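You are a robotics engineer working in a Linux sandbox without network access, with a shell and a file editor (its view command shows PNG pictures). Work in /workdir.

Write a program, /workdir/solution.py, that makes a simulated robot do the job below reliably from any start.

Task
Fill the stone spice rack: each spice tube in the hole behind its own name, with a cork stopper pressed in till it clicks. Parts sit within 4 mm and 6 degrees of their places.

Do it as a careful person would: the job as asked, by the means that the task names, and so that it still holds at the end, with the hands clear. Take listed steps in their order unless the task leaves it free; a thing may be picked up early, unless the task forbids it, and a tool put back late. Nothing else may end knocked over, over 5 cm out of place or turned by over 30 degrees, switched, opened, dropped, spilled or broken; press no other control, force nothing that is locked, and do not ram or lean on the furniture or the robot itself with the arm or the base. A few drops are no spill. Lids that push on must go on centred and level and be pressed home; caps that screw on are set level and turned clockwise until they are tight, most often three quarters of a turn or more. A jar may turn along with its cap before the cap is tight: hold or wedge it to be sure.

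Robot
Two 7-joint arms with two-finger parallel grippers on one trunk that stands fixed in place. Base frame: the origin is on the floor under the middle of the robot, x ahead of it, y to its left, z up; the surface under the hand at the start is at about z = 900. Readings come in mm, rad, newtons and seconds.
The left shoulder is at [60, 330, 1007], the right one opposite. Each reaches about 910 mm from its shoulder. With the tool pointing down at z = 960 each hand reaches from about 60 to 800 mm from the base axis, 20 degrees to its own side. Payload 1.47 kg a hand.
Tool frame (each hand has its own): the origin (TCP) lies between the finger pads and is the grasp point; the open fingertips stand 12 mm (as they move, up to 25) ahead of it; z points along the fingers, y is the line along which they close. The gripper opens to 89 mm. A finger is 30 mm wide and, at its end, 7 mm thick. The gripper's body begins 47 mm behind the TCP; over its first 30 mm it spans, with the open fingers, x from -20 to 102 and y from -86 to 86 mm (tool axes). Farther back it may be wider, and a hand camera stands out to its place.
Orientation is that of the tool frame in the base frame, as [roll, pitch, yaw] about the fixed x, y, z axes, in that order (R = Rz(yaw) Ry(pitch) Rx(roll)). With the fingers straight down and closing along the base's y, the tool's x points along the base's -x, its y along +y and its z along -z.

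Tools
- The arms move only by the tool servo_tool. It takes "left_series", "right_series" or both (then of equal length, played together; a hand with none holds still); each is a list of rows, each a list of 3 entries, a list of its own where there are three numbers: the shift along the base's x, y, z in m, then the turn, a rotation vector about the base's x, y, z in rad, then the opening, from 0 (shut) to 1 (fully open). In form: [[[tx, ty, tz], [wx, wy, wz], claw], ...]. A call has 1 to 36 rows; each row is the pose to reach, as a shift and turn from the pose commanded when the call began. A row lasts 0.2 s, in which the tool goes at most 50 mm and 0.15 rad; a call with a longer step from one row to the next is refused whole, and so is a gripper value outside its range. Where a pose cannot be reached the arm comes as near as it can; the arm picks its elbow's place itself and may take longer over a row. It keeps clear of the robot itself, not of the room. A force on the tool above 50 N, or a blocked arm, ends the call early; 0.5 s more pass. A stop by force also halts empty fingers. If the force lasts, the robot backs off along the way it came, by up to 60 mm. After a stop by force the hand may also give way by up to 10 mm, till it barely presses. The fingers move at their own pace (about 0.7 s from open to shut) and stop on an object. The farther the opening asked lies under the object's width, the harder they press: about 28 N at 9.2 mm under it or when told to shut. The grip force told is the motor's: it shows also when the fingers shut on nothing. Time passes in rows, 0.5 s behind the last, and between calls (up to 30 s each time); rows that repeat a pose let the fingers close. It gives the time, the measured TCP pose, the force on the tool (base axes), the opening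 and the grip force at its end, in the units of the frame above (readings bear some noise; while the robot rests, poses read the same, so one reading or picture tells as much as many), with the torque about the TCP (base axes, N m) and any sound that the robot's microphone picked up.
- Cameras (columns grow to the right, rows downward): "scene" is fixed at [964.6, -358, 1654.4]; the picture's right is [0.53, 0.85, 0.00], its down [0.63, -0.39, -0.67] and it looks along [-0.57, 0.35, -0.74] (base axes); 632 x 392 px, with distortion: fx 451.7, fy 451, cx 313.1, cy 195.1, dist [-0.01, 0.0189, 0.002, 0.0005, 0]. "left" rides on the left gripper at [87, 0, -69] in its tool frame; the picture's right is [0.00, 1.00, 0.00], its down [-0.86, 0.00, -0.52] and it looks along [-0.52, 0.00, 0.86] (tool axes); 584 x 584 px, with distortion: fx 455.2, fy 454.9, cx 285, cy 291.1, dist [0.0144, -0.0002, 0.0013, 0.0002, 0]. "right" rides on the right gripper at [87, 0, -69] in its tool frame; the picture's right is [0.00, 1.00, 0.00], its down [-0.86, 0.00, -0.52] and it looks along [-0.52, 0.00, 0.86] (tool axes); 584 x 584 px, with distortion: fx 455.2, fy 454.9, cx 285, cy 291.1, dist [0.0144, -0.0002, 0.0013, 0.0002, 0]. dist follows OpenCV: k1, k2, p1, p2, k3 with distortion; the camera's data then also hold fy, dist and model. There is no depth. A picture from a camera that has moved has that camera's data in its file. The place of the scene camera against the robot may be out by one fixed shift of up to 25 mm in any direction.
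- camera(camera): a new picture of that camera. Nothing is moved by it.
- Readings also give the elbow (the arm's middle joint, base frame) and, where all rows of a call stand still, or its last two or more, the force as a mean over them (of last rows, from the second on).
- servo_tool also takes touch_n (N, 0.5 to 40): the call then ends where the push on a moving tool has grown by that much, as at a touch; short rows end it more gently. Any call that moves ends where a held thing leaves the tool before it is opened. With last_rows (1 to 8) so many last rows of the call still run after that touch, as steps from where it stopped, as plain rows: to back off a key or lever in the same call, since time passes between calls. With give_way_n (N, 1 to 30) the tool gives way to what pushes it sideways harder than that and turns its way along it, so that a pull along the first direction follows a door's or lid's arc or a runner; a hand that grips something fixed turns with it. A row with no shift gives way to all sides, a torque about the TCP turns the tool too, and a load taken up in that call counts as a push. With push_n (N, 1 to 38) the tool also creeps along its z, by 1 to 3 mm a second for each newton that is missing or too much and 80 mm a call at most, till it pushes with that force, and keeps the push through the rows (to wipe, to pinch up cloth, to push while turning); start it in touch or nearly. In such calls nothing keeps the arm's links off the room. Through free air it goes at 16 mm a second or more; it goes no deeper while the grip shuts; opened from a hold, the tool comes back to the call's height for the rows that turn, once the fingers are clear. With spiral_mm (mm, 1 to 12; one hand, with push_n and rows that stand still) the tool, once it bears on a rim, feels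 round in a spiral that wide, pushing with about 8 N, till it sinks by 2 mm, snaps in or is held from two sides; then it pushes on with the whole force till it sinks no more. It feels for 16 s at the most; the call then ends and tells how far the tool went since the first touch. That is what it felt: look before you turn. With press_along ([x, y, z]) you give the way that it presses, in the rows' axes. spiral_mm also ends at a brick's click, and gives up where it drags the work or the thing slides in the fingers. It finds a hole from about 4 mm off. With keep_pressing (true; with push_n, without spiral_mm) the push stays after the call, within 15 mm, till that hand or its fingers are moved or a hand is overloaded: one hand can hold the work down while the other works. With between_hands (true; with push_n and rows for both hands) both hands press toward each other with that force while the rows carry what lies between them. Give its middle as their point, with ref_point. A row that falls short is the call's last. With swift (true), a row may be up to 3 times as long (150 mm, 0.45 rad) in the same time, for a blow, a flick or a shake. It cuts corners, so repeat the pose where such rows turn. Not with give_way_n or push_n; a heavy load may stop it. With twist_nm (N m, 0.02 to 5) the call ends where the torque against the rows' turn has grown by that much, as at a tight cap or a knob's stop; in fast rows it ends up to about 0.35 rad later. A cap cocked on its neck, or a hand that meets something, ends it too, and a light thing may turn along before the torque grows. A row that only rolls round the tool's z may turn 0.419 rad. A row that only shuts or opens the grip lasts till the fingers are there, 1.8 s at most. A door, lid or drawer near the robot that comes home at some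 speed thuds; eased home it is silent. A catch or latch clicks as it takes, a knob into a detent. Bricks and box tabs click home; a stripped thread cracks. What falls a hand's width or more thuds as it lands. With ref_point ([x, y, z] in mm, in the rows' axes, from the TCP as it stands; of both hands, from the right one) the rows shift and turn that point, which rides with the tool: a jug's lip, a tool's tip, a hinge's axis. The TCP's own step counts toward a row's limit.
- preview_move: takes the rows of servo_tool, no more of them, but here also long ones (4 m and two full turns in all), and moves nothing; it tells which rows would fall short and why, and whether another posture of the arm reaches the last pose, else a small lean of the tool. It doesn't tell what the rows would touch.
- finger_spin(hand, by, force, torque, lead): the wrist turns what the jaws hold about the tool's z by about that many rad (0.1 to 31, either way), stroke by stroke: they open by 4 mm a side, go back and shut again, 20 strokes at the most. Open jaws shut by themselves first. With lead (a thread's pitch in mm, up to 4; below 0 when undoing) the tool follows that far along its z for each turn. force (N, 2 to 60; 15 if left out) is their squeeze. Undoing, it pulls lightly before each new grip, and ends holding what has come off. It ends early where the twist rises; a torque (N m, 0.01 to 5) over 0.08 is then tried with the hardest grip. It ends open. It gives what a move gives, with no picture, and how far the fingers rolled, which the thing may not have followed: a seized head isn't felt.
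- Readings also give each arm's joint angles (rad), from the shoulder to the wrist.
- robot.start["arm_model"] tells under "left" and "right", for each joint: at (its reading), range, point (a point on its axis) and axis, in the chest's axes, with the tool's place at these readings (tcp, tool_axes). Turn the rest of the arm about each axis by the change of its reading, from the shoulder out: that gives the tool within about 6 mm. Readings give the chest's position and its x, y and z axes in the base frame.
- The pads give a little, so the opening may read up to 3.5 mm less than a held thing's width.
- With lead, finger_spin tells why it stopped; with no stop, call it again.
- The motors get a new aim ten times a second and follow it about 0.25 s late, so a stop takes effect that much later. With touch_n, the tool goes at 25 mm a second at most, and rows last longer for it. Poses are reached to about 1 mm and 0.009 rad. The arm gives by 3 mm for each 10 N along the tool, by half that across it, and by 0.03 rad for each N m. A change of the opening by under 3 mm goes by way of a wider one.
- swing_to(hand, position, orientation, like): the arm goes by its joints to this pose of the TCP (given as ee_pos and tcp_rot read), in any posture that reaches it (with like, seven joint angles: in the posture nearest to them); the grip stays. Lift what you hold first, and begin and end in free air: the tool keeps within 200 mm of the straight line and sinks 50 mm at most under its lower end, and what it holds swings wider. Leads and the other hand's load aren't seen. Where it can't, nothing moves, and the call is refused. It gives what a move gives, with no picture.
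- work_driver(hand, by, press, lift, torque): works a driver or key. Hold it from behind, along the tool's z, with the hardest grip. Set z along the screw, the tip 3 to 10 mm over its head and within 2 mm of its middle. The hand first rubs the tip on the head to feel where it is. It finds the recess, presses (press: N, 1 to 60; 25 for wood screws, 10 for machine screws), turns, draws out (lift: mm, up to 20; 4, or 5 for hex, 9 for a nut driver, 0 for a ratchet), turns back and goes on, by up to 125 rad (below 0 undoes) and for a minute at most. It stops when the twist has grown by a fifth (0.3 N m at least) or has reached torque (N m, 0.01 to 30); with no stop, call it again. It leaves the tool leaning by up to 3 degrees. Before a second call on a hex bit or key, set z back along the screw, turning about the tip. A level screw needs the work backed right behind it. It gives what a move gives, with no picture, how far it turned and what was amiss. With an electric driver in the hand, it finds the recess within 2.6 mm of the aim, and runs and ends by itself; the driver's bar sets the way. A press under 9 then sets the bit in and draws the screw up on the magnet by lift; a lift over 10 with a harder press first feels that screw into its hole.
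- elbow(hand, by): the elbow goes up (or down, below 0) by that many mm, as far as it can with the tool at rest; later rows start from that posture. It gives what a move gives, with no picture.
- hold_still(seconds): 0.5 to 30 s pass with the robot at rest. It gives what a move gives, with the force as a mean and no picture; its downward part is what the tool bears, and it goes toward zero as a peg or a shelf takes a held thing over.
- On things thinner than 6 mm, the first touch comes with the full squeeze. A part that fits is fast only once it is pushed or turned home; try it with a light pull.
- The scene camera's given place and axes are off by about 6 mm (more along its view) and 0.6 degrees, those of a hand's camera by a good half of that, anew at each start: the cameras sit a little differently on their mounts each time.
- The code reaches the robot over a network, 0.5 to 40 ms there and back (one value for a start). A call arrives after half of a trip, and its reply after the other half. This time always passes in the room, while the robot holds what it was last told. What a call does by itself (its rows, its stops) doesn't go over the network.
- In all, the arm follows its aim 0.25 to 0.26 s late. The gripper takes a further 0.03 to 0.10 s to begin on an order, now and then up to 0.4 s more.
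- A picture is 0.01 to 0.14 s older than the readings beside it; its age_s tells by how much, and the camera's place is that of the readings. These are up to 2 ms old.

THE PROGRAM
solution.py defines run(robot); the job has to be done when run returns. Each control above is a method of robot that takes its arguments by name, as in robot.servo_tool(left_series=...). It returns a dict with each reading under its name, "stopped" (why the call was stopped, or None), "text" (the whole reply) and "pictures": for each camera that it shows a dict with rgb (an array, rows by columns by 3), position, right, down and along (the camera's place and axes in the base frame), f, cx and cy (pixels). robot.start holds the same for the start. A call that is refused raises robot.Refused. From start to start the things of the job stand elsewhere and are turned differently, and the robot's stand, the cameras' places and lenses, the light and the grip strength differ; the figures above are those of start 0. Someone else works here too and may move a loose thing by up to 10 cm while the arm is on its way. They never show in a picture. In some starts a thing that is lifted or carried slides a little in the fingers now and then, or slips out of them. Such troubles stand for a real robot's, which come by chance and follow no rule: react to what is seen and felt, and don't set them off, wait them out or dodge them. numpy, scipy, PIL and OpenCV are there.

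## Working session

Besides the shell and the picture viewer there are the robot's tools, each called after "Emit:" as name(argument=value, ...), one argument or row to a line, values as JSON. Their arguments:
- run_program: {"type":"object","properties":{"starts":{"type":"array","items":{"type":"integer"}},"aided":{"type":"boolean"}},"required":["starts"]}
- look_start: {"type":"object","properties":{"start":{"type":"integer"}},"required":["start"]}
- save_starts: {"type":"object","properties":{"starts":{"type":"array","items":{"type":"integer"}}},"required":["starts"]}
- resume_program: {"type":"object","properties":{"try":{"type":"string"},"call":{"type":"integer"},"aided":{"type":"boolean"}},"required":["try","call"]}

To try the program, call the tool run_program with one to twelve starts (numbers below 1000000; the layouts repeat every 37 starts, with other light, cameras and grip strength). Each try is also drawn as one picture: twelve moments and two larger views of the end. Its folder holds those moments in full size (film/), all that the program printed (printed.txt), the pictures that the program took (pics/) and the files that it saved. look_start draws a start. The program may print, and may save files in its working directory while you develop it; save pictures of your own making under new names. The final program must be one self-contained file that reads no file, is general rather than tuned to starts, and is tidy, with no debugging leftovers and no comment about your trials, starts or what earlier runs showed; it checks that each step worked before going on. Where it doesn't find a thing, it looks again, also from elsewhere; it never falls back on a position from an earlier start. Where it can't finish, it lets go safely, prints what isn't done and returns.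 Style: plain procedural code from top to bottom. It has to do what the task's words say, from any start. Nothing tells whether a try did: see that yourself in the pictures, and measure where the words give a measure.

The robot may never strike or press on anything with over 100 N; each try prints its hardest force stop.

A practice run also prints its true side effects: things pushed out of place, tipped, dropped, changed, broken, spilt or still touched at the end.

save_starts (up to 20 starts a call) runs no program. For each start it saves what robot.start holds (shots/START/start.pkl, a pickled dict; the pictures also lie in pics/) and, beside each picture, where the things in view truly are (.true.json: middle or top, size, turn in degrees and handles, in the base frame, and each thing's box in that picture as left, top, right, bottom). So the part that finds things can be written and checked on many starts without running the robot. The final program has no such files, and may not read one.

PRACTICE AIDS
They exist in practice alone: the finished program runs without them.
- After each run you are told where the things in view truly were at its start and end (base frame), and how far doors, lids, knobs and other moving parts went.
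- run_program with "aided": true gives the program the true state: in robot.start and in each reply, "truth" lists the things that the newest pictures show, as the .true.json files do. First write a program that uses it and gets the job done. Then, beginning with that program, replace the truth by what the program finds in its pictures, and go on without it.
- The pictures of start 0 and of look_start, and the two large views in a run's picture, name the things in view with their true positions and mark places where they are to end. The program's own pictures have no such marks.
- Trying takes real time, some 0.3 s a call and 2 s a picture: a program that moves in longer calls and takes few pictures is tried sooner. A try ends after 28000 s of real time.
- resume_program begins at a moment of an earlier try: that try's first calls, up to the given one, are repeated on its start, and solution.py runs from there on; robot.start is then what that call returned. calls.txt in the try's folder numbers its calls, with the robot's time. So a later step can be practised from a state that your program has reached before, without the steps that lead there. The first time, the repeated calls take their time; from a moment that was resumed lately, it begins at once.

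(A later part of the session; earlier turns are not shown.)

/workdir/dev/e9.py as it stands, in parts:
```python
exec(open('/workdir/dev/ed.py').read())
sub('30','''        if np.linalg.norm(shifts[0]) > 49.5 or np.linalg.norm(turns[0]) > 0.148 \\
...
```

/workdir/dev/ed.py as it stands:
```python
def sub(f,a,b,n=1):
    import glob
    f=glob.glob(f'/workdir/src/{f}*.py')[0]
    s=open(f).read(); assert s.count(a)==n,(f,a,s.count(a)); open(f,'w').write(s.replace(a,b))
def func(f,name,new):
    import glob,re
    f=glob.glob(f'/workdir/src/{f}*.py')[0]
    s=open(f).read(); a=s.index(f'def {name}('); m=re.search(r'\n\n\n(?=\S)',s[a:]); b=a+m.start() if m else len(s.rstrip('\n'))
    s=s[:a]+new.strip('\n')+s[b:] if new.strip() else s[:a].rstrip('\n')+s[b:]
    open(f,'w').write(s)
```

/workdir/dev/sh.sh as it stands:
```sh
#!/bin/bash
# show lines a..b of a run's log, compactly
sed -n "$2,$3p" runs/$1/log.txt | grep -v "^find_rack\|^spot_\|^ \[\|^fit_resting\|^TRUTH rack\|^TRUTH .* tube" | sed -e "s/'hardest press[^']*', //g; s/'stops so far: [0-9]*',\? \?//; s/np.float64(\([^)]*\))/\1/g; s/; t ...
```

```bash
cd /workdir && dev/sh.sh 017_start220 335 362 230; echo ------; dev/sh.sh 017_start198 735 762 230
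```

```text
 #208 l T4 [610.4 252.7 1000.5] [10. 37.2] F [0.9, -0.9, 0.2] g 35.8 el [84 281 1300] q [2.1 0.2 -2. 2.3 -0.2 0.3 0.5] 
 #209 l [610.5 252.4 1000.6] [10. 37.2] F [0.7, -0.9, 1.0] g 26.7 el [84 281 1300] q [2.1 0.2 -2. 2.3 -0.2 0.3 0.5] 
 PIC 37 left
note_hold [-0.04 0.28 -0.03] [-52.38 1.88 76.5 ]
 #211 l [609.1 252.6 1138.1] [10.1 37.1] F [-0.8, 0.8, 0.4] g 26.7 el [52 258 1296] q [2.3 0.3 -2.2 2. 0.1 0.7 0.3] 
putting 2.1 [37.18 -70. ]
 #212 l [632.3 167.8 1142.4] [-16.7 37.3] F [-0.9, -0.1, 0.2] g 26.7 el [87 300 1301] q [2.5 0.1 -2.2 1.9 0.2 0.7 -0.1] 
 #213 l [649.2 103.5 1137.9] [-36.5 37.2] F [-0.4, -0.1, -0.6] g 26.7 el [139 331 1293] q [2.6 -0.1 -2.2 1.7 0.1 0.7 -0.4] 
 #214 l [657.2 61.2 1140. ] [-49.7 37. ] F [0.3, 0.8, 0.3] g 26.7 el [185 346 1278] q [2.6 -0.3 -2.2 1.6 0. 0.8 -0.5] 
 #215 l [668.4 19.3 1139.7] [-63.7 37.4] F [0.4, -0.3, -0.1] g 26.7 el [234 347 1247] q [2.8 -0.5 -2.2 1.3 -0.1 1. -0.6] 
 #216 l [675.4 -0.3 1139.7] [-70. 37.1] F [-0.6, 0.3, 0.0] g 26.7 el [261 334 1224] q [2.9 -0.6 -2.2 1.1 -0.1 1.1 -0.7] 
 #217 l [676. 0.2 1139.5] [-69.9 37.1] F [-0.7, -0.2, -0.4] g 26.7 el [261 334 1224] q [2.9 -0.6 -2.2 1.1 -0.1 1.1 -0.7] 
 PIC 38 left
see_held [-1. 0. 4.88] -1.7 1.03 0.96 
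TRUTH held [-0.28 0.05 0.11] 1 
check_rack [0.06 -0.19 -0. ] 1.0 233
 #219 l [683.6 -61.3 1141.3] [-70.2 37.2] F [-0.1, 0.3, -0.9] g 26.7 el [315 301 1157] q [3.1 -1. -1.6 0.8 -0.9 1.3 -0.4] 
 #220 l T4 [710.1 -67. 1078.7] [-69.3 37.2] F [0.3, -0.4, -1.0] g 26.7 el [334 302 1120] q [3.1 -1.2 -1.6 0.9 -1. 1.2 -0.4] ['left hand out of reach, approached as far as the arm can: row 3 (row 3: joint 1 at its end (1 is at the 
 #221 l T4 [712.5 -69.6 1065.9] [-70. 37.2] F [-0.3, -0.1, -1.3] g 26.7 el [336 300 1116] q [3.1 -1.2 -1.6 0.9 -1. 1.2 -0.4] ['left hand out of reach, approached as far as the arm can: row 1 (row 1: joint 1 at its end (1 is at the
 #222 l T4 [714.2 -71. 1060.8] [-69.8 37.2] F [-0.2, -0.4, -0.5] g 26.7 el [336 298 1118] q [3.1 -1.2 -1.6 0.9 -1. 1.2 -0.4] ['left hand out of reach, approached as far as the arm can: row 1 (row 1: joint 1 at its end (1 is at the
SETBACK the left hand was held up on its way
 #223 l [711.3 -69.1 1071.8] [-69.8 37.3] F [1.0, 0.7, -0.1] g 26.7 el [333 300 1122] q [3.1 -1.2 -1.6 0.9 -1. 1.2 -0.4] ['left hand out of reach, approached as far as the arm can: row 1 (row 1: joint 1 at its end (1 is at the sho
 #224 l [670.4 6.2 1093.2] [-57. 37.5] F [0.4, 1.0, -0.4] g 26.7 el [298 412 1165] q [2.6 -1. -1.5 1.4 -1. 1. -0.1] 
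 #225 elbow l {'by': 150} [669.6 5.3 1093.6] [-57.1 37.5] F [0.6, -0.2, -0.3] g 26.7 el [216 319 1256] q [3. -0.4 -2.4 1.5 0.1 0.8 -0.6] ['left hand out of reach, approached as far as the arm can: row 1']
 #226 l [626.5 78.3 1118.7] [-44.3 37.4] F [0.0, -0.5, 0.0] g 26.7 el [129 324 1297] q [2.6 -0.1 -2.2 1.8 0.3 0.7 -0.6] 
 #227 l [584.8 153.3 1143. ] [-32. 37.1] F [-0.1, 0.3, 0.1] g 26.7 el [43 275 1298] q [2.5 0.3 -2.4 2. 0.6 0.8 -0.6] 
 #228 l [545.9 229.2 1164.4] [-19.1 37.2] F [0.0, -0.1, -1.0] g 26.7 el [-5 243 1283] q [2.5 0.5 -2.5 2.1 0.6 0.9 -0.6] 
 #229 l [477.6 338.6 1201.2] [-0.1 37.1] F [0.6, -0.4, -1.0] g 26.7 el [-45 206 1253] q [2.4 0.7 -2.7 2.2 0.5 1.1 -0.4] 
------
FALLEN cork [546.08 -120.49 913.72] [-0.94 0.19 0.3 ] ('cork stopper', [545.0, -121.0, 914.0], -119.0, 73)
plan [1.72, 'left', -0.2, 0.84, -1.27]
 #438 r [550.3 -215.7 1153. ] [16. 16.5] F [-0.5, 0.4, 0.0] g 36.0 el [76 -332 1301] q [0.3 -0.1 -0.1 1.7 0. 1.2 -0. ] 
 #439 r [524.2 -293.9 1170.6] [10.4 21.6] F [-0.5, 0.5, -0.5] g 36.0 el [24 -351 1300] q [0.3 -0.3 -0.2 1.9 -0. 1.2 -0.1] 
 #440 r [514. -334.5 1175. ] [7.6 23.9] F [-0.6, 0.5, 0.3] g 36.0 el [3 -356 1299] q [0.3 -0.4 -0.2 2. -0. 1.1 -0.1] 
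 #441 r [503.2 -372.5 1184.8] [5.5 26.4] F [0.3, -0.4, -0.1] g 36.0 el [-15 -362 1294] q [0.2 -0.4 -0.3 2. -0.1 1.1 -0.1] 
 #442 r [489.5 -410.4 1192.5] [2.3 28.7] F [-0.3, 0.3, 0.7] g 36.0 el [-33 -363 1285] q [0.2 -0.5 -0.3 2. -0.1 1.1 -0.1] 
 #443 r [480.8 -449.4 1200. ] [0. 30.8] F [0.5, 0.0, 0.6] g 36.0 el [-40 -363 1284] q [0.2 -0.5 -0.4 2. -0.1 1.1 -0.2] 
 #444 l [492.2 217.7 1170.5] [-3. 35.5] F [0.2, 0.8, -0.2] g 49.7 el [-56 284 1275] q [-0.2 -0.6 0.4 2.2 0.2 0.9 0.1] 
 #445 l [503.1 91.4 1139.1] [-6. 39.9] F [0.6, 0.5, 0.7] g 49.7 el [-34 269 1283] q [-0.3 -0.5 0.7 2.2 0.1 0.7 0.3] 
 #446 l [514.4 -33.2 1111.7] [-9.5 45. ] F [-0.2, 0.1, -1.1] g 49.7 el [17 241 1284] q [-0.6 -0.4 1.3 2. -0.1 0.5 0.7] 
 #447 l [526.8 -115.9 1090.6] [-11.4 47.8] F [0.6, -0.6, -0.1] g 49.7 el [44 191 1271] q [-1.1 -0.4 1.8 1.9 -0.1 0.5 0.8] 
 #448 l T4 [524.2 -117.9 973.3] [-11.4 47.8] F [-0.7, -0.6, -0.1] g 49.7 el [46 146 1241] q [-1.2 -0.6 2. 2. -0. 0.2 0.8] 
 #449 l T4 [523.7 -115.5 929.2] [-11.4 48.4] F [0.6, 0.2, -0.6] g 49.7 el [47 125 1225] q [-1.3 -0.7 2. 2.1 -0. 0.1 0.9] 
 #450 l [523.7 -115.6 929.3] [-11.5 48.4] F [-0.1, -0.5, 0.0] g 30.0 el [47 125 1225] q [-1.3 -0.7 2. 2.1 -0. 0.1 0.9] 
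putting 1.0 [-24.77 -142. ]
 #451 l [523.5 -116.4 1089.2] [-11.5 48.3] F [0.5, -0.5, 0.6] g 30.0 el [41 185 1267] q [-1.1 -0.4 1.8 1.9 -0.1 0.5 0.8] 
 #452 l [520.3 -110.9 1090.5] [-86.3 6.4] F [-0.3, 0.7, 0.3] g 30.0 el [197 158 1209] q [-2.1 -0.7 2.4 0.8 0.5 1.7 -0.9] 
 #453 l [518.4 -109.7 1089. ] [-98. -0.1] F [-0.8, -0.3, 0.8] g 30.0 el [243 152 1154] q [-2.3 -0.9 2.5 0.4 0.5 1.9 -1. ] ['left hand out of reach, approached as far as the arm can: row 3 (row 3: the arm is stretched; short by 2.0
 #454 l [517.7 -109.2 1088.4] [-98.8 -0.3] F [1.1, -0.4, -0.5] g 30.0 el [246 148 1152] q [-2.2 -0.9 2.5 0.4 0.5 1.9 -1.1] ['left hand out of reach, approached as far as the arm can: row 1 (row 1: the arm is stretched; short by 1.
 #455 l [517.1 -106.6 1087.6] [-101.6 -2.1] F [-0.2, -0.4, 0.4] g 30.0 el [247 149 1152] q [-2.3 -0.9 2.5 0.3 0.5 1.9 -1.1] ['left hand out of reach, approached as far as the arm can: row 1 (row 1: the arm is stretched; short by 2
SETBACK the left hand was held up on its way
 #456 l [502.2 73.7 1132.4] [-61. -10.9] F [-0.2, 0.0, -0.2] g 30.0 el [161 196 1252] q [-2. -0.5 2.2 1.1 0.3 1.9 -0.7] 
 #457 l [489.3 219.3 1171.1] [-27.2 -18.9] F [0.1, -1.0, 0.5] g 30.0 el [184 226 1256] q [-2.2 -0.5 2. 1. 0.3 2.2 -0.5] 
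 #458 l [480.9 342.1 1199. ] [-0. -24.6] F [-0.6, 1.1, -0.6] g 29.6 el [243 286 1236] q [-2.7 -0.6 2. 0.7 0.4 2.5 -0.4] 
 #459 r [491. -409. 1203.7] [2.6 30.8] F [-0.1, -0.7, -0.7] g 36.0 el [-38 -363 1287] q [0.2 -0.5 -0.3 2. -0.1 1.1 -0.2] 
```

```bash
cd /workdir && cat src/50_planning.py
```

```text
# ---------------------------------------------------------------- choosing how to hold the hand


def box_points(low, high, spacing):
    """Points on the faces of a box."""
    lines = [np.linspace(a, b, int((b - a) / spacing) + 2) for a, b in zip(low, high)]
    points = np.array(list(itertools.product(*lines)))
    return points[((points == low) | (points == high)).any(1)]


def hand_points(gap):
    finger = np.vstack([box_points(low, high, 7) for low, high in finger_boxes(gap)])
    return np.vstack([finger, finger * [1, -1, 1]] + [box_points(low, high, 14) for low, high in HAND_BOXES])


def obstacles(job, *left_out):
    """What stands on the table as upright cylinders: x, y, radius, top."""
    things = [thing for thing in standing(job) if all(thing is not other for other in left_out)]
    posts = [(*thing["foot"][:2], thing["part"]["radius"], thing["foot"][2] + thing["part"]["height"])
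             for thing in things]
    posts += [(*on_body(job["rack"], (x, y), 0)[:2], radius, RACK_TOP) for x, y, radius in RACK_DISCS]
    posts += [(*place[:2], 17, TABLE + 30) for place in lying_places(job)]
    return np.array(posts + [(*socket[:2], 50, CARRIER_TOP) for socket in job["sockets"]])


def clearance(points, place, headings, posts):
    """For each heading, the least distance to the posts of points that are given relative to a place at heading 0."""
    heights, spokes = points[:, 2] + place[2], points[:, 0] + 1j * points[:, 1]
    least = np.full(len(headings), 50.0)
    for x, y, radius, top in posts:
        offset = complex(x - place[0], y - place[1])
        near = (heights < top + 15) & (np.abs(np.abs(spokes) - abs(offset)) < radius + 15)
        if near.any():
            aside = np.abs(spokes[near] - offset * np.exp(-1j * headings)[:, None]) - radius
            least = np.minimum(least, np.maximum(aside, heights[near] - top).min(1))
    return least


def foot_in_tool(part, tilt):
    """Where the foot of an upright part lies in the tool frame when it is gripped at this tilt."""
    return np.array([-part["grip"] * np.sin(tilt), 0, part["ahead"] + part["grip"] * np.cos(tilt)])


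def heading_costs(job, hand, foot, grip, tilt, points, posts):
    """How awkward each heading is for a hand that has a part's foot here (grip: that foot in the tool frame)."""
    axes = Rotation.from_rotvec(HEADINGS[:, None] * UP).as_matrix() @ tool_axes(0, tilt)
    places, pointing = foot - axes @ grip, axes[:, :, 2]
    span = np.maximum(stretch(hand, places, pointing), stretch(hand, places + 45 * UP, pointing))
    wrists = places - WRIST_BEHIND * pointing
    twist = np.abs(wrap(HEADINGS - bearing(hand, wrists.T)))
    outward = np.abs(wrists[:, 1]) - max(abs(SHOULDERS[hand][1]) + 70, abs(foot[1]) + 40)
    folded = 330 - np.linalg.norm((wrists - SHOULDERS[hand]) * [1, 1, 0.7], axis=1)
    cost = ((np.maximum(span - 585, 0) / 40) ** 2 + (twist / 1.5) ** 2 * (0.5 + 2 * np.sin(tilt) ** 2)
            + (np.maximum(outward, 0) / 30) ** 2 + (np.maximum(folded, 0) / 50) ** 2)
    parked = PARKING[other_hand(hand)]
    cost += (np.maximum(240 - np.linalg.norm((places - parked)[:, :2], axis=1), 0) / 40) ** 2
    for place, heading in job["balked"]:
        cost += 3 * (np.linalg.norm(place - foot) < 20) * np.exp(-((HEADINGS - heading) / 0.25) ** 2)
    able = (span < ARM_SPAN) & (twist < 2.3) & (outward < 80)
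    if able.any():
        points = (points - grip) @ tool_axes(0, tilt).T
        room = clearance(points, foot, HEADINGS[able], posts)
        cost[able] += np.where(room > 1.5, 4 * np.maximum(1 - room / 9, 0) ** 2, np.inf)
        for margin, softness in ((5, 4), (POT_HANDLE, 25)):
            room = clearance(points, foot, HEADINGS[able], bulky_things(job, margin))
            cost[able] += (np.clip(12 - room, 0, 6 * softness) / softness) ** 2
    return np.where(able, cost, np.inf)


def grip_costs(job, hand, part, foot, gap, posts):
    """The cost of each tilt (rows) and heading (columns) for a grip on a part that stands here."""
    points = hand_points(gap)
    return np.array([heading_costs(job, hand, foot, foot_in_tool(part, tilt), tilt, points, posts) for tilt in TILTS])


def best_carry(take, put):
    """Cost, tilt and taking heading of the best way between two grips; the tilt stays the same on the way."""
    total = take.min(1) + put.min(1) + ((TILTS - np.radians(27)) / np.radians(20)) ** 2
    return total.min(), TILTS[total.argmin()], HEADINGS[take[total.argmin()].argmin()]


def taking_costs(job, hand, thing):
    return grip_costs(job, hand, thing["part"], thing["foot"], thing["part"]["open"], obstacles(job, thing))


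def seating_costs(job, hand, part, hole):
    posts = obstacles(job, in_hole(job, TUBE, hole))
    return grip_costs(job, hand, part, hole_place(job["rack"], hole, part["seat"]), part["loose"], posts)


def fitting(job, part, hole):
    """The loose parts of this kind that may go to this hole now."""
    if in_hole(job, part, hole) or (part is CORK and not in_hole(job, TUBE, hole)):
        return []
    return [thing for thing in loose(job, part) if part is CORK or thing["name"] == job["names"][hole]]


def as_if_seated(job, seats):
    """The job as it will stand once these seats (kind of part and hole) are taken."""
    more = [{"part": part, "hole": hole, "foot": hole_place(job["rack"], hole, part["seat"])} for part, hole in seats]
    return {**job, "things": job["things"] + more}


def as_if_gone(job, things):
    return {**job, "things": [thing for thing in job["things"] if all(thing is not gone for gone in things)]}


def next_hole(job, part, holes):
    """The one of these holes to fill next: the row is filled from the end that leaves the hands the most room."""
    totals = []
    for sequence in (holes, holes[::-1]):
        total = 0
        for k, hole in enumerate(sequence):
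            later = as_if_seated(job, [(part, before) for before in sequence[:k]])
            total += min(20, *(best_carry(0 * TILTS[:, None], seating_costs(later, hand, part, hole))[0]
                               + 4 * ((hand == "left") != (part is TUBE)) for hand in SHOULDERS))
        totals.append((total, sequence[0]))
    log("next_hole", totals)
    return min(totals)[1]


def when_done(job):
    return as_if_seated(job, [(part, hole) for part in (TUBE, CORK) for hole in range(7)
                              if not in_hole(job, part, hole)])


def awkwardness(job, thing):
    return min(taking_costs(job, hand, thing).min() for hand in SHOULDERS)


def in_the_way(job):
    """A cork that the filled rack would hem in, or the tube beside a cork that is hemmed in already, or None."""
    for cork in loose(job, CORK):
        gaps = [np.linalg.norm(hole_place(job["rack"], hole, TABLE) - cork["foot"]) for hole in range(7)]
        later = awkwardness(when_done(job), cork) if min(gaps) < 130 else 0
        if later > 6:
            now = awkwardness(job, cork)
            log("in_the_way", cork["foot"], now, later)
            if now < later - 2:
                return cork
            uncorked = [tube for tube in racked(job) if not in_hole(job, CORK, tube["hole"])]
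            if np.isinf(now) and uncorked and np.isfinite(awkwardness(as_if_gone(job, uncorked), cork)):
                return min(uncorked, key=lambda tube: gaps[tube["hole"]])
    return None


def depth_inside(job, places):
    """How far these places lie inside the part of the table on which the things of the job have been seen."""
    job["extent"] = cv2.convexHull(np.float32(np.vstack([job["extent"], obstacles(job)[:, :2]])))[:, 0]
    return np.array([cv2.pointPolygonTest(job["extent"], (x, y), True) for x, y, _ in places])


def free_spots(job, *left_out):
    """Places on the table, among the things on it and well clear of them; those between the hands come first."""
    posts = np.vstack([obstacles(job, *left_out)] + bulky_things(job, POT_HANDLE))
    grid = level_grid((560, 0), 400, 10, TABLE).reshape(-1, 3)
    inside = depth_inside(job, grid)
    room = (np.linalg.norm(grid[:, None, :2] - posts[:, :2], axis=2) - posts[:, 2]).min(1)
    farthest = np.max([np.linalg.norm(grid - shoulder, axis=1) for shoulder in SHOULDERS.values()], 0)
    worth = np.minimum(room, 75) + 0.6 * np.minimum(inside, 45) - 0.2 * farthest
    return peaks(np.where((room > 30) & (inside > 0), worth, -np.inf), grid, -1e3, 60, 6)


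def cheapest(plans):
    """The best of these plans, each of which begins with its cost, without that cost."""
    best = min(plans, key=lambda plan: plan[0], default=[np.inf])
    log("plan", [x.get("name", "cork") if isinstance(x, dict) else np.round(x, 2) if isinstance(x, float) else x for x in best])
    if np.isinf(best[0]):
        raise Setback("no hand can get there")
    return best[1:]


def plan_step(job, things, hole):
    """How to get one of the things on toward the hole: tilt, heading, thing, hand and a spot on the table or None.

    The way leads over a spot on the table where the hand that takes the thing can't seat it well with that grip.
    """
    part = things[0]["part"]
    seating = {hand: seating_costs(job, hand, part, hole) for hand in SHOULDERS}
    taking = [(thing, hand, taking_costs(job, hand, thing)) for thing in things for hand in SHOULDERS]
    plans = [(*best_carry(take + (hand != job["working"]), seating[hand]), thing, hand, None)
             for thing, hand, take in taking]
    if min(plan[0] for plan in plans) > 6:
        thing, hand, take = min(taking, key=lambda option: option[2].min())
        for spot in free_spots(job, thing):
            there = {side: grip_costs(job, side, part, spot, part["open"], obstacles(job, thing)) for side in SHOULDERS}
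            onward = min(best_carry(there[side], seating[side])[0] for side in SHOULDERS)
            cost, tilt, heading = best_carry(take, there[hand])
            plans.append((cost + onward + 4, tilt, heading, thing, hand, spot))
    return cheapest(plans)


def plan_aside(job, thing):
    """Like plan_step, to a spot on the table where the thing stays easy to take."""
    part, posts, plans = thing["part"], obstacles(when_done(job), thing), []
    for hand in SHOULDERS:
        take = taking_costs(job, hand, thing)
        plans += [(*best_carry(take, grip_costs(job, hand, part, spot, part["open"], posts)), thing, hand, spot)
                  for spot in free_spots(job, thing)]
    return cheapest(plans)


def low_grip(height, tilt):
    """Where in the tool frame a point at this height over the table lies when the fingertips just clear the table."""
    room, slant = height - 2, abs(np.sin(tilt)) + 1e-6
    overlap = max((room - 15 * slant) / np.cos(tilt), 3)
    aside = np.clip(15 - (room - overlap * np.cos(tilt)) / slant, 0, 15)
    return np.array([-np.sign(tilt) * aside, 0, 25 - overlap])


def low_grips(job, part, middle):
    """For each hand and tilt, the cost of each heading for a grip on a fallen part at this point."""
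    points, posts = hand_points(part["open"] + 10), obstacles(job)
    return [(hand, tilt, heading_costs(job, hand, middle, low_grip(middle[2] - TABLE, tilt), tilt, points, posts))
            for hand, tilt in itertools.product(SHOULDERS, np.radians(np.arange(-24, 58, 3)))]


def cost_at(costs, heading):
    return costs[np.abs(HEADINGS - heading).argmin()] if abs(heading) < HEADINGS[-1] else np.inf


def turning_plans(job, part, foot, axis):
    """The ways to grip a fallen part so that a change of tilt turns it up: cost, hand, heading, tilt and that change.

    One that is upside down gets a quarter turn.
    """
    lean, plans = np.arccos(np.clip(axis[2], -1, 1)), []
    for (hand, tilt, costs), sense in itertools.product(low_grips(job, part, foot + part["grip"] * axis), (1, -1)):
        heading = np.arctan2(sense * axis[1], sense * axis[0]) if lean < 3 else HEADINGS[costs.argmin()]
        turn = sense * (lean if lean < 3 else 1.4)
        cost = cost_at(costs, heading)
        if part["tilts"][0] < tilt + turn < part["tilts"][1] and cost < 8:
            plans.append((cost + abs(tilt - 0.3) + abs(tilt + turn - 0.3), hand, heading, tilt, turn))
    return plans


def shifting_plans(job, part, foot, axis):
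    """Like turning_plans, for a grip in the middle by which the part is only laid elsewhere."""
    plans = []
    for hand, tilt, costs in low_grips(job, part, foot + part["height"] / 2 * axis):
        ways = [(np.arctan2(sense * axis[1], sense * axis[0]), 0) for sense in (1, -1)]
        ways += [(HEADINGS[costs.argmin()], 10)] * (part is CORK)
        plans += [(cost_at(costs, heading) + abs(tilt - 0.3) + askew, hand, heading, tilt, 0.0)
                  for heading, askew in ways if cost_at(costs, heading) < 8]
    return plans


def turning_cost(job, hand, middle, axis):
    """How hard the held part will be to turn up once it is laid down here; its axis is given in the tool frame."""
    heading = putting_heading(job, hand, at_height(middle, TABLE), obstacles(job))
    if heading is None:
        return np.inf
    part, axis = job["held"][hand]["part"], tool_axes(heading, held_tilt(job, hand)) @ axis
    foot = middle - part["height"] / 2 * axis
    return min((plan[0] for plan in turning_plans(job, part, foot, axis)), default=np.inf)


def held_tilt(job, hand, otherwise=LOOK_TILT):
    """The tilt at which the held part is upright; for an empty hand, the other tilt given."""
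    held = job["held"][hand]
    return np.arctan2(held["axis"][0], -held["axis"][2]) if held else otherwise


def putting_heading(job, hand, foot, posts):
    """The best heading to bring the held part's foot down here with a clear way in, or None."""
    held, tilt = job["held"][hand], held_tilt(job, hand)
    points = hand_points(held["part"]["loose"])
    costs = heading_costs(job, hand, foot, held["foot"], tilt, points, posts)
    ring = held["part"]["radius"] * flat_ring(16)
    for k in np.argsort(costs)[:np.isfinite(costs).sum()]:
        axes = tool_axes(HEADINGS[k], tilt)
        body = np.vstack([points @ axes.T, axes @ held["foot"] + ring])
        path = way_up(hand, foot - axes @ held["foot"] + 45 * UP, axes, safe_height(job, hand))
        if all(clearance(body, place, np.zeros(1), posts)[0] > 1.5 for place in path):
            log("putting", round(costs[k], 1), np.degrees([tilt, HEADINGS[k]]))
            return HEADINGS[k]
    return None
```

```bash
cd /workdir && dev/sh.sh 017_start222 636 660 200; echo ------; dev/sh.sh 017_start219 205 240 200; ls runs/017_start211
```

```text
 PIC 66 left
check_rack [0.35 0.16 -0. ] 1.0 80
is_seated [-0.08 0.98 -0. ] 0.85
next_hole [(0.06179795322644921, 2), (0.19390302783896157, 6)]
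plan [0.71, 0.44, 0.03, 'cork', 'left', None]
 #394 l [497.8 28.3 1090.7] [-0.6 29.3] F [-0.4, -1.0, 0.6] g 39.6 el [69 316 1306] q [0.5 -0.1 0.2 2. -0.4 0.9 0.9] 
 #395 l [450.2 -36.7 1091.3] [-0. 27.7] F [1.1, -0.2, 0.8] g 39.6 el [78 299 1301] q [0.6 -0.1 0.3 1.9 -0.4 1. 1. ] 
 #396 l [381.8 -133.3 1090.1] [2.1 24.9] F [-0.4, 0.1, 0.7] g 39.6 el [116 255 1290] q [0.7 0.1 0.4 1.6 -0.5 1.3 1.3] 
 #397 l T4 [384. -132. 1084.1] [2.1 24.9] F [-0.9, -0.3, -0.1] g 39.6 el [112 254 1288] q [0.7 0.1 0.4 1.6 -0.5 1.2 1.3] 
 PIC 67 left
looks_like_cork [390.66 -132.12 900. ] 0.66 0.99999994 0.99999994
looks_like_cork [487.15 -254.04 900. ] 0.69 0.99999994 0.99999994
refit None [0. 0. -0.] 0.93
TRUTH cork [390.66 -132.12 900. ] [-0.34 0.88] 
 #399 l T4 [384.7 -131.3 986.9] [2.1 25. ] F [-0.3, 0.1, 0.2] g 39.6 el [122 249 1287] q [0.7 0.2 0.4 1.9 -0.6 1. 1.4] 
 PIC 68 left
refit None [-0.23 -0.13 -0. ] 0.87
TRUTH cork [390.44 -132.26 900. ] [-0.56 0.74] 
 #401 l T4 [383.1 -131.9 934.7] [1.6 25. ] F [-0.2, 0.8, 0.6] g 39.6 el [137 242 1282] q [0.7 0.2 0.4 1.9 -0.6 0.9 1.5] 
 #402 l [383.1 -131.9 934.7] [1.6 25. ] F [0.2, 0.2, -0.7] g 0.0 el [137 242 1282] q [0.7 0.2 0.4 1.9 -0.6 0.9 1.5] 
 #403 l [383.1 -131.9 934.7] [1.6 25. ] F [1.0, -0.1, -0.2] g 40.2 el [137 242 1282] q [0.7 0.2 0.4 1.9 -0.6 0.9 1.5] 
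SETBACK the fingers did not close on the part
 #404 l [384.5 -133. 1090.8] [1.6 24.9] F [0.4, 0.3, 1.1] g 40.2 el [111 256 1288] q [0.7 0.1 0.4 1.6 -0.5 1.2 1.3] 
 #405 l [436.5 -52.4 1164.3] [-16.7 27.7] F [0.4, -1.0, -0.2] g 40.2 el [66 306 1304] q [0.6 -0.1 0.3 1.8 -0.3 1.1 0.7] 
 #406 l [467.6 3.2 1216.1] [-29. 30.1] F [0.4, -0.1, -0.8] g 40.2 el [47 326 1305] q [0.5 -0.2 0.2 1.7 -0.1 1.1 0.2] 
------
 #126 r [535.4 -210.2 1082.9] [13.2 31.1] F [-0.6, -0.2, 0.2] g 32.8 el [9 -337 1302] q [0.2 -0.3 0.1 2.3 0. 0.7 0. ] 
 #127 r [535.2 -210.3 1089.9] [13.2 31.1] F [0.9, 0.6, 0.0] g 32.8 el [7 -336 1298] q [0.2 -0.4 0.1 2.3 0. 0.7 0. ] 
 #128 r [466.1 -204.6 1090.5] [13.2 31. ] F [0.1, -1.5, -0.3] g 32.2 el [-56 -349 1280] q [0.2 -0.6 0.1 2.4 0. 0.8 0.1] 
 #129 r [434. -199.1 1088.6] [13.4 30.9] F [-0.2, 0.3, -0.4] g 32.9 el [-86 -356 1264] q [0.2 -0.7 0.1 2.5 0. 0.8 0.1] 
 #130 r [434.2 -199.2 1088.7] [13.2 30.8] F [-0.1, -0.5, -0.4] g 32.9 el [-86 -356 1267] q [0.2 -0.7 0.1 2.5 0. 0.8 0.1] 
 PIC 22 right
check_rack [0.27 -0.16 0. ] 0.99 261
is_seated [-0.97 -0.34 -0. ] 0.89
next_hole [(6.41977163438708, 0), (2.9190239211034377, 5)]
plan [7.3, 0.23, -0.66, 'allspice', 'left', None]
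 #132 r [441.6 -236.7 1105.9] [11.6 31.1] F [0.1, 0.7, 0.0] g 32.9 el [-88 -354 1263] q [0.2 -0.7 0. 2.5 0. 0.8 0. ] 
 #133 r [447.2 -269.9 1120.4] [9.4 30.6] F [-0.2, 0.5, 0.3] g 32.9 el [-86 -355 1264] q [0.2 -0.7 -0. 2.4 0. 0.9 -0. ] 
 #134 r [452.6 -307.3 1134.4] [7.8 31. ] F [-0.6, -0.2, 0.4] g 32.3 el [-85 -356 1263] q [0.1 -0.7 -0.1 2.4 -0. 0.9 -0.1] 
 #135 r [459.7 -342.7 1153.8] [5.4 31.1] F [0.5, -0.5, 0.4] g 32.3 el [-78 -351 1270] q [0.1 -0.7 -0.1 2.3 -0. 1. -0.1] 
 #136 r [474.3 -413.6 1183. ] [1.9 30.8] F [-0.1, 0.0, 0.2] g 32.3 el [-56 -350 1280] q [0.1 -0.6 -0.2 2.1 -0. 1. -0.2] 
 #137 r [480.6 -449.9 1200. ] [-0.1 30.8] F [0.1, -0.2, 0.2] g 32.6 el [-40 -353 1283] q [0.1 -0.5 -0.3 2. -0. 1.1 -0.2] 
 #138 l [520.3 303. 1143.8] [-18.9 21.9] F [-0.6, 0.4, -0.1] g 35.7 el [14 306 1302] q [-0.3 -0.3 0.2 2. 0.2 1.1 -0.4] 
 #139 l [556.7 266.3 1088.7] [-38.1 13.2] F [-0.9, 0.8, -0.5] g 35.7 el [89 322 1305] q [-0.2 -0.1 0.3 1.8 0.2 1.2 -0.7] 
 #140 l T4 [557.7 266.4 1059.6] [-38.1 13.2] F [-0.7, 0.5, 0.8] g 35.7 el [88 323 1306] q [-0.2 -0.1 0.3 1.9 0.2 1.1 -0.7] 
 PIC 23 left
refit allspice [-0.29 -0.07 0. ] 0.88
is_that_tube 0.0
TRUTH allspice [559.11 265.03 908. ] [0.11 0.03] 
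 #142 l T4 [558.8 264.7 1003.8] [-37.9 13. ] F [0.2, 0.3, -1.0] g 35.7 el [98 322 1304] q [-0.2 -0.1 0.3 2.1 0.2 1. -0.7] 
 #143 l [558.8 264.8 1003.9] [-37.9 13. ] F [0.8, 1.0, 0.0] g 26.7 el [98 322 1304] q [-0.2 -0.1 0.3 2.1 0.2 1. -0.7] 
 PIC 24 left
note_hold [-0.18 0.01 -0.04] [-21.66 0.17 93.42]
 #145 l [558.1 265.2 1093.7] [-37.9 12.9] F [0.5, 0.0, -1.0] g 26.7 el [94 322 1304] q [-0.2 -0.1 0.3 1.8 0.2 1.2 -0.6] 
 #146 l [559.2 264.4 1139.2] [-37.9 12.9] F [0.0, 0.6, -0.4] g 26.7 el [96 320 1303] q [-0.2 -0.1 0.3 1.7 0.1 1.3 -0.6] 
SETBACK the hand can't get to the hole with this grip
 #147 l [519.7 303.2 1170.7] [-18.9 12.9] F [-0.5, 0.5, -1.1] g 26.7 el [55 318 1302] q [-0.2 -0.2 0.2 1.7 0.1 1.4 -0.4] 
 #148 l [479.7 340.5 1199.5] [0. 13.1] F [-0.4, 1.0, -1.4] g 26.7 el [20 307 1299] q [-0.3 -0.3 0.2 1.8 0.1 1.5 -0.1] 
 #149 r [486.4 -403.8 1205.1] [3. 31.2] F [-0.2, 0.2, 0.1] g 32.8 el [-41 -349 1284] q [0.1 -0.5 -0.2 2. -0. 1.1 -0.2] 
 #150 r [492.5 -363.6 1211.3] [6.7 30.7] F [-0.8, -1.0, -0.4] g 32.8 el [-36 -352 1288] q [0.1 -0.5 -0.2 2. 0. 1.1 -0.2] 
 #151 r [496.3 -317.7 1215.5] [10. 31.] F [0.0, -1.0, -0.3] g 32.7 el [-30 -353 1290] q [0.2 -0.5 -0.1 2. 0. 1.1 -0.1] 
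 #152 r [501.2 -273.1 1220.4] [13.6 31. ] F [-0.4, -1.3, 0.3] g 32.5 el [-23 -349 1294] q [0.2 -0.5 -0.1 2. 0. 1.1 -0.1] 
calls.txt
film
film.png
j001.pkl
j002.pkl
j003.pkl
j004.pkl
j005.pkl
j006.pkl
j007.pkl
j008.pkl
j009.pkl
j010.pkl
j011.pkl
j012.pkl
j013.pkl
j014.pkl
j015.pkl
j016.pkl
j017.pkl
j018.pkl
j019.pkl
j020.pkl
j021.pkl
j022.pkl
j023.pkl
j024.pkl
j025.pkl
j026.pkl
j027.pkl
j028.pkl
j029.pkl
j030.pkl
j031.pkl
j032.pkl
j033.pkl
j034.pkl
j035.pkl
j036.pkl
j037.pkl
j038.pkl
j039.pkl
j040.pkl
j041.pkl
j042.pkl
j043.pkl
j044.pkl
j045.pkl
j046.pkl
j047.pkl
j048.pkl
j049.pkl
j050.pkl
j051.pkl
j052.pkl
j053.pkl
j054.pkl
j055.pkl
j056.pkl
j057.pkl
j058.pkl
j059.pkl
j060.pkl
j061.pkl
j062.pkl
j063.pkl
j064.pkl
j065.pkl
j066.pkl
j067.pkl
j068.pkl
j069.pkl
j070.pkl
j071.pkl
j072.pkl
j073.pkl
j074.pkl
j075.pkl
j076.pkl
j077.pkl
j078.pkl
j079.pkl
j080.pkl
j081.pkl
j082.pkl
j083.pkl
j084.pkl
j085.pkl
j086.pkl
j087.pkl
j088.pkl
j089.pkl
j090.pkl
j091.pkl
j092.pkl
j093.pkl
j094.pkl
j095.pkl
j096.pkl
log.txt
pics
printed.txt
solution.py
```

View /workdir/runs/017_start211/film.png

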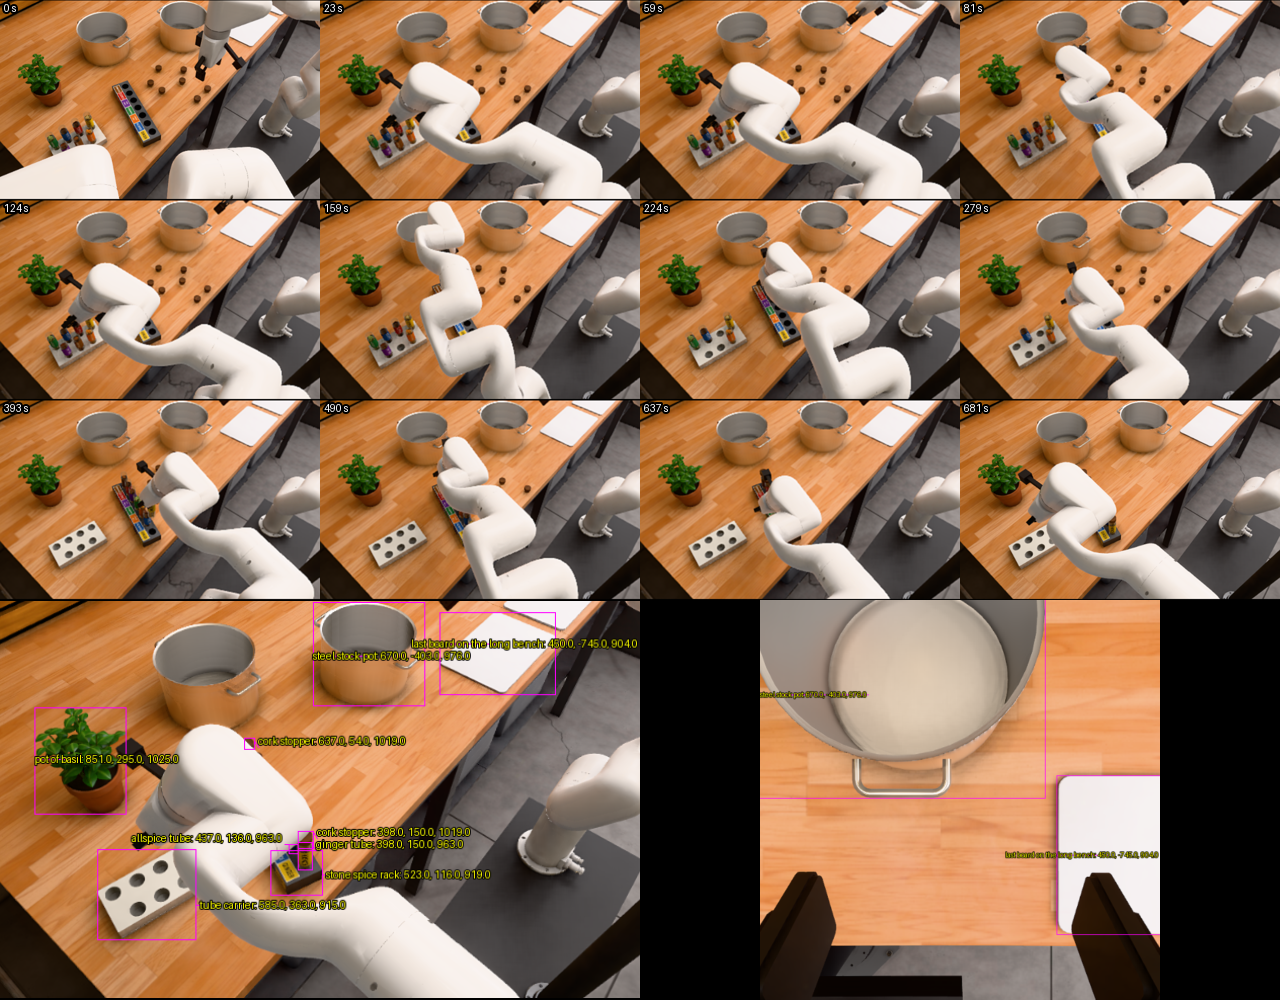

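```bash
cd /workdir && cat dev/build.py; sed -n 110p src/20_rack.py; sed -n 421p src/40_seeing.py; sed -n 123p src/60_handling.py; cat src/45_fallen.py; ls dev
```

```text
import sys,glob,re
src='\n\n'.join(open(f).read().rstrip('\n')+'\n' for f in sorted(glob.glob('/workdir/src/*.py')))
if 'final' in sys.argv:
    src='\n'.join(l for l in src.split('\n') if not re.match(r'\s*log(_\w+)?\(',l)).replace(' + DEV_MISS()','')
else:
    src+=open('/workdir/dev/devlog.py').read()+'\n'.join(a for a in sys.argv[1:] if '=' in a)+'\n'
compile(src,'solution.py','exec'); open('/workdir/solution.py','w').write(src); print(src.count('\n'),'lines')
    """The names along the rack, by each label's hue and brightness, which glare hardly alters; None if one is hidden."""
    log("see_held", slides[-1][:3], round(np.degrees(slides[-1][3]), 1), round(best, 2), round(unmoved, 2), "SLID" if slid else "")
    reach(job, hand, *foot_to(job, hand, hole_place(job["rack"], hole, mouth + 6) + DEV_MISS(), heading), settle=2, touch_n=4)
# ---------------------------------------------------------------- finding a part that has fallen


def standing_out(contrast, part):
    """Three numbers for a colour relative to the wood: how dark it is, and the two hues that tell this part best."""
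    red, green, blue = np.moveaxis(contrast, -1, 0)
    dark, reddish, yellowish = np.maximum(-red - 0.2, 0) / 0.4, (red - green) / 0.3, (green - blue) / 0.6
    tan = np.maximum(green - 0.6 * red - 0.4 * blue, 0) / 0.08 * (red > -0.35)
    numbers = np.clip(np.stack([dark, reddish, tan if part is CORK else yellowish], -1), -1, 1)
    return np.float32(numbers * ((1, 0.4, 0.7) if part is CORK else (0.7, 1, 1)))


def against_wood(view, part):
    """The view with a layer that tells how each pixel stands out from the table; what isn't table is hidden."""
    colour = view["log"] - np.log(wood_colour(view) + 14)
    foreign = np.abs(colour - colour.mean(2, keepdims=True)).max(2) > 0.2
    size = int(45 * view["K"][0, 0] / (view["at"][2] - TABLE)) | 1
    disc = cv2.getStructuringElement(cv2.MORPH_ELLIPSE, (size, size))
    free = view["free"] * (1 - cv2.dilate(cv2.morphologyEx(np.uint8(foreign), cv2.MORPH_OPEN, disc), np.ones((5, 5))))
    wood = (free * ~foreign * (np.abs(colour[..., 0]) < 0.25))[..., None]
    around = cv2.GaussianBlur(colour * wood, (0, 0), 15) / (cv2.GaussianBlur(wood, (0, 0), 15)[..., None] + 0.02)
    return {**view, "free": free, "contrast": standing_out(colour - around, part)}


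def pieces(thing):
    """A part as cylinders along its axis, its band first: radius, lower and upper end, and how it stands out."""
    if thing["part"] is CORK:
        shapes = [(14.7, 14.7, 27, (110, 59, 25)), (11.2, 0, 14.7, (202, 140, 75))]
    else:
        shapes = [(13.5, 41.5, 86, 0.85 * np.array(LABELS[thing["name"]]) - (0, 0, 15)),
                  (13.3, 0, 41.5, 0.5 * np.add(LOOKS[thing["name"]][1], (130, 100, 85))),
                  (13.3, 86, 110, (175, 128, 90))]
    return [(*shape, standing_out(np.log(np.add(colour, 14) / np.add(WOOD, 14)), thing["part"]))
            for *shape, colour in shapes]


def band_height(part):
    return (part["band"][1] + part["band"][2]) / 2


def leaning(heading, lean):
    return np.sin(lean) * flat(heading) + np.cos(lean) * UP


def portrait(eye, thing, foot, axis):
    """Points that cover a part and a margin round it as seen from the eye, and what to expect at each."""
    middle, size = foot + axis * thing["part"]["height"] / 2, thing["part"]["height"] / 2 + 12
    side = unit(np.cross(eye - middle, axis + 1e-3))
    cells = level_grid((0, 0), 1, 1 / 12, 0).reshape(-1, 3)
    points = middle + 25 * cells[:, :1] * side + size * cells[:, 1:2] * unit(np.cross(eye - middle, side))
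    rays = (points - foot)[:, None] + np.arange(-40, 40)[:, None] * unit(points - eye)[:, None]
    heights = rays @ axis
    radii = np.sqrt(np.maximum((rays ** 2).sum(-1) - heights ** 2, 0))
    wanted, nearest = np.zeros_like(points), np.full(len(points), np.inf)
    for radius, low, high, looks in pieces(thing):
        inside = (radii < radius) & (heights > low) & (heights < high)
        hit = inside.any(1) & (inside.argmax(1) < nearest)
        wanted[hit], nearest[hit] = looks, inside.argmax(1)[hit]
    return points, wanted


def likeness_at(view, thing, middle, axis, shifts):
    """How well (up to 1) the view shows the part with its band's middle here, for each of the shifts."""
    points, wanted = portrait(view["at"], thing, middle - axis * band_height(thing["part"]), axis)
    pixels = project(view, points) + (project(view, middle + shifts) - project(view, middle))[:, None]
    seen, free = read_pixels(view["contrast"], pixels), read_pixels(view["free"], pixels)[..., None]
    seen = (seen - (seen * free).sum(1, keepdims=True) / (free.sum(1, keepdims=True) + 1e-6)) * free
    seen, wanted = seen.reshape(len(shifts), -1), (wanted - wanted.mean(0)).ravel()
    return seen @ unit(wanted) / np.maximum(np.linalg.norm(seen, axis=1), 0.7 * np.linalg.norm(wanted))


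def resting_guesses(views, thing, place):
    """Ways in which the part may rest near this place, the likeliest first: likeness, x, y, heading, lean, z."""
    shifts, guesses = level_grid((0, 0), 15, 2.5, 0).reshape(-1, 3), []
    for lean, height in thing["part"]["rests"]:
        for heading in np.arange(24) * np.pi / 12 if 0 < lean < np.pi else [0]:
            middle, axis = at_height(place, TABLE + height), leaning(heading, lean)
            likeness = np.mean([likeness_at(view, thing, middle, axis, shifts) for view in views], 0)
            guesses.append((likeness.max(), *(middle + shifts[likeness.argmax()])[:2], heading, lean, middle[2]))
    return sorted(guesses, reverse=True)


def fit_resting(views, thing, place):
    """The foot and axis of the part that the views show resting near this place, or None."""
    part, fits = thing["part"], []
    views, weight = [against_wood(view, part) for view in views], 1.0 if part is CORK else 0.3
    for _, x, y, heading, lean, z in resting_guesses(views, thing, place)[:10]:
        def pose_of(numbers):
            axis = leaning(numbers[2], lean)
            return at_height(numbers, z) - axis * band_height(part), axis

        numbers, share = fit_outline(views, part["band"], pose_of, [x, y, heading], (3, 1.5, 1), np.array([5, 5, 0.3]))
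        foot, axis = pose_of(numbers)
        likeness = np.mean([likeness_at(view, thing, at_height(numbers, z), axis, np.zeros((1, 3))) for view in views])
        fits.append((likeness + weight * (share - 0.5), foot, axis))
        log("fit_resting", round(likeness, 2), round(share, 2), numbers, lean)
    score, foot, axis = max(fits, key=lambda fit: fit[0])
    return (foot, axis) if score > (0.62 if part is CORK else 0.45) else None


def spot_strays(job, view, thing, middle):
    """Places where the view may show this part resting on the table, the likeliest first."""
    view = against_wood(without(view, job, standing(job), rack=True), thing["part"])
    grid, band = level_grid(middle, 280, 2.5, TABLE + 15), pieces(thing)[0][3]
    seen = sample(view, "contrast", grid) * sample(view, "free", grid)[..., None]
    like = np.clip(seen @ band / (band @ band), 0, 1) * (unit(seen) @ unit(band)) ** 2
    foreign = np.clip(2 * np.linalg.norm(seen, axis=-1) - 0.6, 0, 1)
    blobs = cv2.GaussianBlur(like, (0, 0), 4) * (1 - cv2.GaussianBlur(foreign, (0, 0), 16)) ** 2
    guesses = [resting_guesses([view], thing, place)[0] for place in peaks(blobs, grid, 0.06, 35, 6)]
    log("spot_strays", np.array(guesses))
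    least = 0.55 if thing["part"] is CORK else 0.38
    return [at_height(guess[1:], TABLE + 15) for guess in sorted(guesses, reverse=True) if guess[0] > least]


def find_fallen(job, thing, last_place):
    """Searches the table for a part, working outward from its last place; gives its foot and axis, or None."""
    spots = [np.array([x, y, TABLE]) for x in (480, 740) for y in (-450, -175, 100, 380)]
    tried = []
    for spot in [at_height(last_place, TABLE)] + sorted(spots, key=lambda spot: np.linalg.norm(spot - last_place)):
        hand = hand_for(spot, job["working"] or "right")
        for place in spot_strays(job, look_at(job, hand, spot, SURVEY_HEIGHT), thing, spot)[:3]:
            hand = hand_for(place, hand)
            if depth_inside(job, [place])[0] > -150 and in_the_open(job, place) and place[0] > 280 \
                    and np.linalg.norm(place - SHOULDERS[hand]) < 800 \
                    and all(np.linalg.norm(place - other) > 8 for other in tried):
                tried.append(place)
                views = [look_at(job, hand, place, FREE_HEIGHT + higher, tilt=tilt)
                         for higher, tilt in ((0, LOOK_TILT), (40, 0.17))]
                pose = fit_resting([without(view, job, standing(job), rack=True) for view in views], thing, place)
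                if pose:
                    log_fallen(job, thing, pose)
                    return pose
    return None
base.py
build.py
colours.pkl
crop.py
devlog.py
dropexp.py
e1.py
e2.py
e3.py
e4.py
e5.py
e6.py
e7.py
e8.py
e9.py
ed.py
ev.sh
geo.py
lib.py
m_left_0.jpg
m_left_12.jpg
m_left_24.jpg
m_left_36.jpg
m_right_0.jpg
m_right_12.jpg
m_right_24.jpg
m_right_36.jpg
m_scene_0.jpg
m_scene_12.jpg
m_scene_24.jpg
m_scene_36.jpg
mont.py
mounts.pkl
sh.sh
sheet.py
t1.py
t10.py
t11.py
t12.py
t13.py
t14.py
t15.py
t16.py
t17.py
t18.py
t19.py
t2.py
t20.py
t21.py
t22.py
t23.py
t24.py
t25.py
t26.py
t27.py
t28.py
t29.py
t3.py
t30.py
t31.py
t32.py
t33.py
t34.py
t35.py
t36.py
t37.py
t38.py
t4.py
t5.py
t6.py
t7.py
t8.py
t9.py
tr.py
v.jpg
v2.jpg
```

```bash
cd /workdir && cat > /tmp/e2.py <<'E'
exec(open('dev/ed.py').read())
sub('20','''"""The names along the rack, by each label's hue and brightness, which glare hardly alters; None if one is hidden."""''','''"""The names along the rack, by the labels' hue and brightness (glare alters these least); None if one is hidden."""''')
E
python /tmp/e2.py; python dev/build.py final && awk 'length>120{print FNR": "length}' solution.py; cat dev/devlog.py | head -80; python dev/build.py 'DROPS=(3,10,13)'; cp -r src /tmp/src_018
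```

```text
1812 lines


import pickle as _pk, time as _tm
np.set_printoptions(suppress=True, precision=2, linewidth=220, legacy="1.25")
_LOG = open("log.txt", "w"); _N = {"pic": 0, "call": 0, "truth": {}}
_RNG = np.random.default_rng(5)
def log(*a): print(*a, file=_LOG, flush=True)
def _truth(r):
    if r.get("truth"): _N["truth"] = r["truth"]
def log_reply(job, control, arguments, r):
    _N["call"] += 1
    hand = arguments.get("hand") or ("left" if "left_series" in arguments else "right")
    p, R = hand_pose(job, hand)
    ex = [l for l in r["text"].split("\n") if not l.startswith(("left_", "right_", "chest", "time_s", "left joints", "right joints"))]
    opt = {k: v for k, v in arguments.items() if k in ("touch_n", "push_n", "by")}
    log(f"  #{_N['call']} t{r['time_s']} {control[:5]} {hand[0]}", opt or "", p, np.degrees(attitude(R)).round(1), "F", r[hand + "_ft_force"], "g", r[hand + "_finger_gap"],
        "el", np.round(r[hand + "_elbow"]).astype(int), "q", np.round(r[hand + "_joint angles"], 1), ex or "")
def log_picture(job, hand, picture):
    _N["pic"] += 1; _N["call"] += 1
    _pk.dump({k: v for k, v in job.items() if k != "robot"} | {"hand": hand, "pic": {k: v for k, v in picture.items() if k != "rgb"}, "now": {k: v for k, v in job["now"].items() if k != "pictures"}, "truth": _N["truth"]}, open(f"j{_N['pic']:03d}.pkl", "wb"))
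    log("  PIC", _N["pic"], hand, "cpu", round(_tm.process_time()))
def log_truth(job, name, places, more=""):
    T = [t for t in _N["truth"] if (name in t["name"])]
    if not T: return
    if name == "rack": log("TRUTH rack", places[:2] - T[0]["centre"][:2], round(np.degrees(wrap(places[2] - np.radians(T[0]["yaw"]))), 1)); return
    for p in np.reshape(places, (-1, 3)):
        t = min(T, key=lambda t: np.linalg.norm(p[:2] - t["centre"][:2])); log("TRUTH", name, p, p[:2] - t["centre"][:2], more)
def DEV_MISS():
    m = MISS * flat(_RNG.uniform(0, 7))
    if MISS: log("DEV_MISS", m)
    return m
MISS = 0
_run = run
def run(robot):
    cam = robot.camera
    def camera(**k):
        r = cam(**k); _truth(r); return r
    robot.camera = camera
    _run(robot)
def log_held(job, hand):
    f, a = held_pose(job, hand); part = job["held"][hand]["part"]; c = f + a * part["height"] / 2
    T = [t for t in _N["truth"] if t["name"].endswith(("tube", "stopper"))]
    if T:
        t = min(T, key=lambda t: np.linalg.norm(c - t["centre"])); e = t["centre"] - c
        log("TRUTH held", e, t["tilt"], "BIG" if np.abs(e).max() > 2.2 or t["tilt"] > 3 else "")

def log_fallen(job, thing, pose):
    c = pose[0] + pose[1] * thing["part"]["height"] / 2
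    T = [t for t in _N["truth"] if t["name"].endswith(("tube", "stopper"))]
    t = min(T, key=lambda t: np.linalg.norm(c - t["centre"])) if T else None
    log("FALLEN", thing.get("name", "cork"), c, pose[1], t and (t["name"], t["centre"], t["yaw"], t["tilt"]))
DROPS = ()
_take = take
def take(job, hand, thing, tilt, heading):
    _take(job, hand, thing, tilt, heading)
    _N["takes"] = _N.get("takes", 0) + 1
    if _N["takes"] in DROPS:
        rng = np.random.default_rng(int(thing["foot"][0]))
        p, R = hand_pose(job, hand)
        if thing["part"] is TUBE:
            s = free_spots(job)[rng.integers(2)]; travel(job, hand, s, tool_axes(bearing(hand, s), tilt))
        else:
            move(job, hand, p - UP * rng.uniform(60, 130), touch_n=4)
        d = flat(rng.uniform(0, 7)) * rng.uniform(0, 15) + UP * rng.uniform(0, 10)
        order(job, "servo_tool", **{hand + "_series": [[(d * (i + 1) / 1000).tolist(), [0, 0, 0], 0.0 if i < 1 else 0.5] for i in range(4)]})
        move(job, hand, hand_pose(job, hand)[0] + 30 * UP); stay(job, hand)
        log("DROPPED", thing.get("name", "cork"), hand_pose(job, hand)[0])
        check_hold(job, hand)
1914 lines
```

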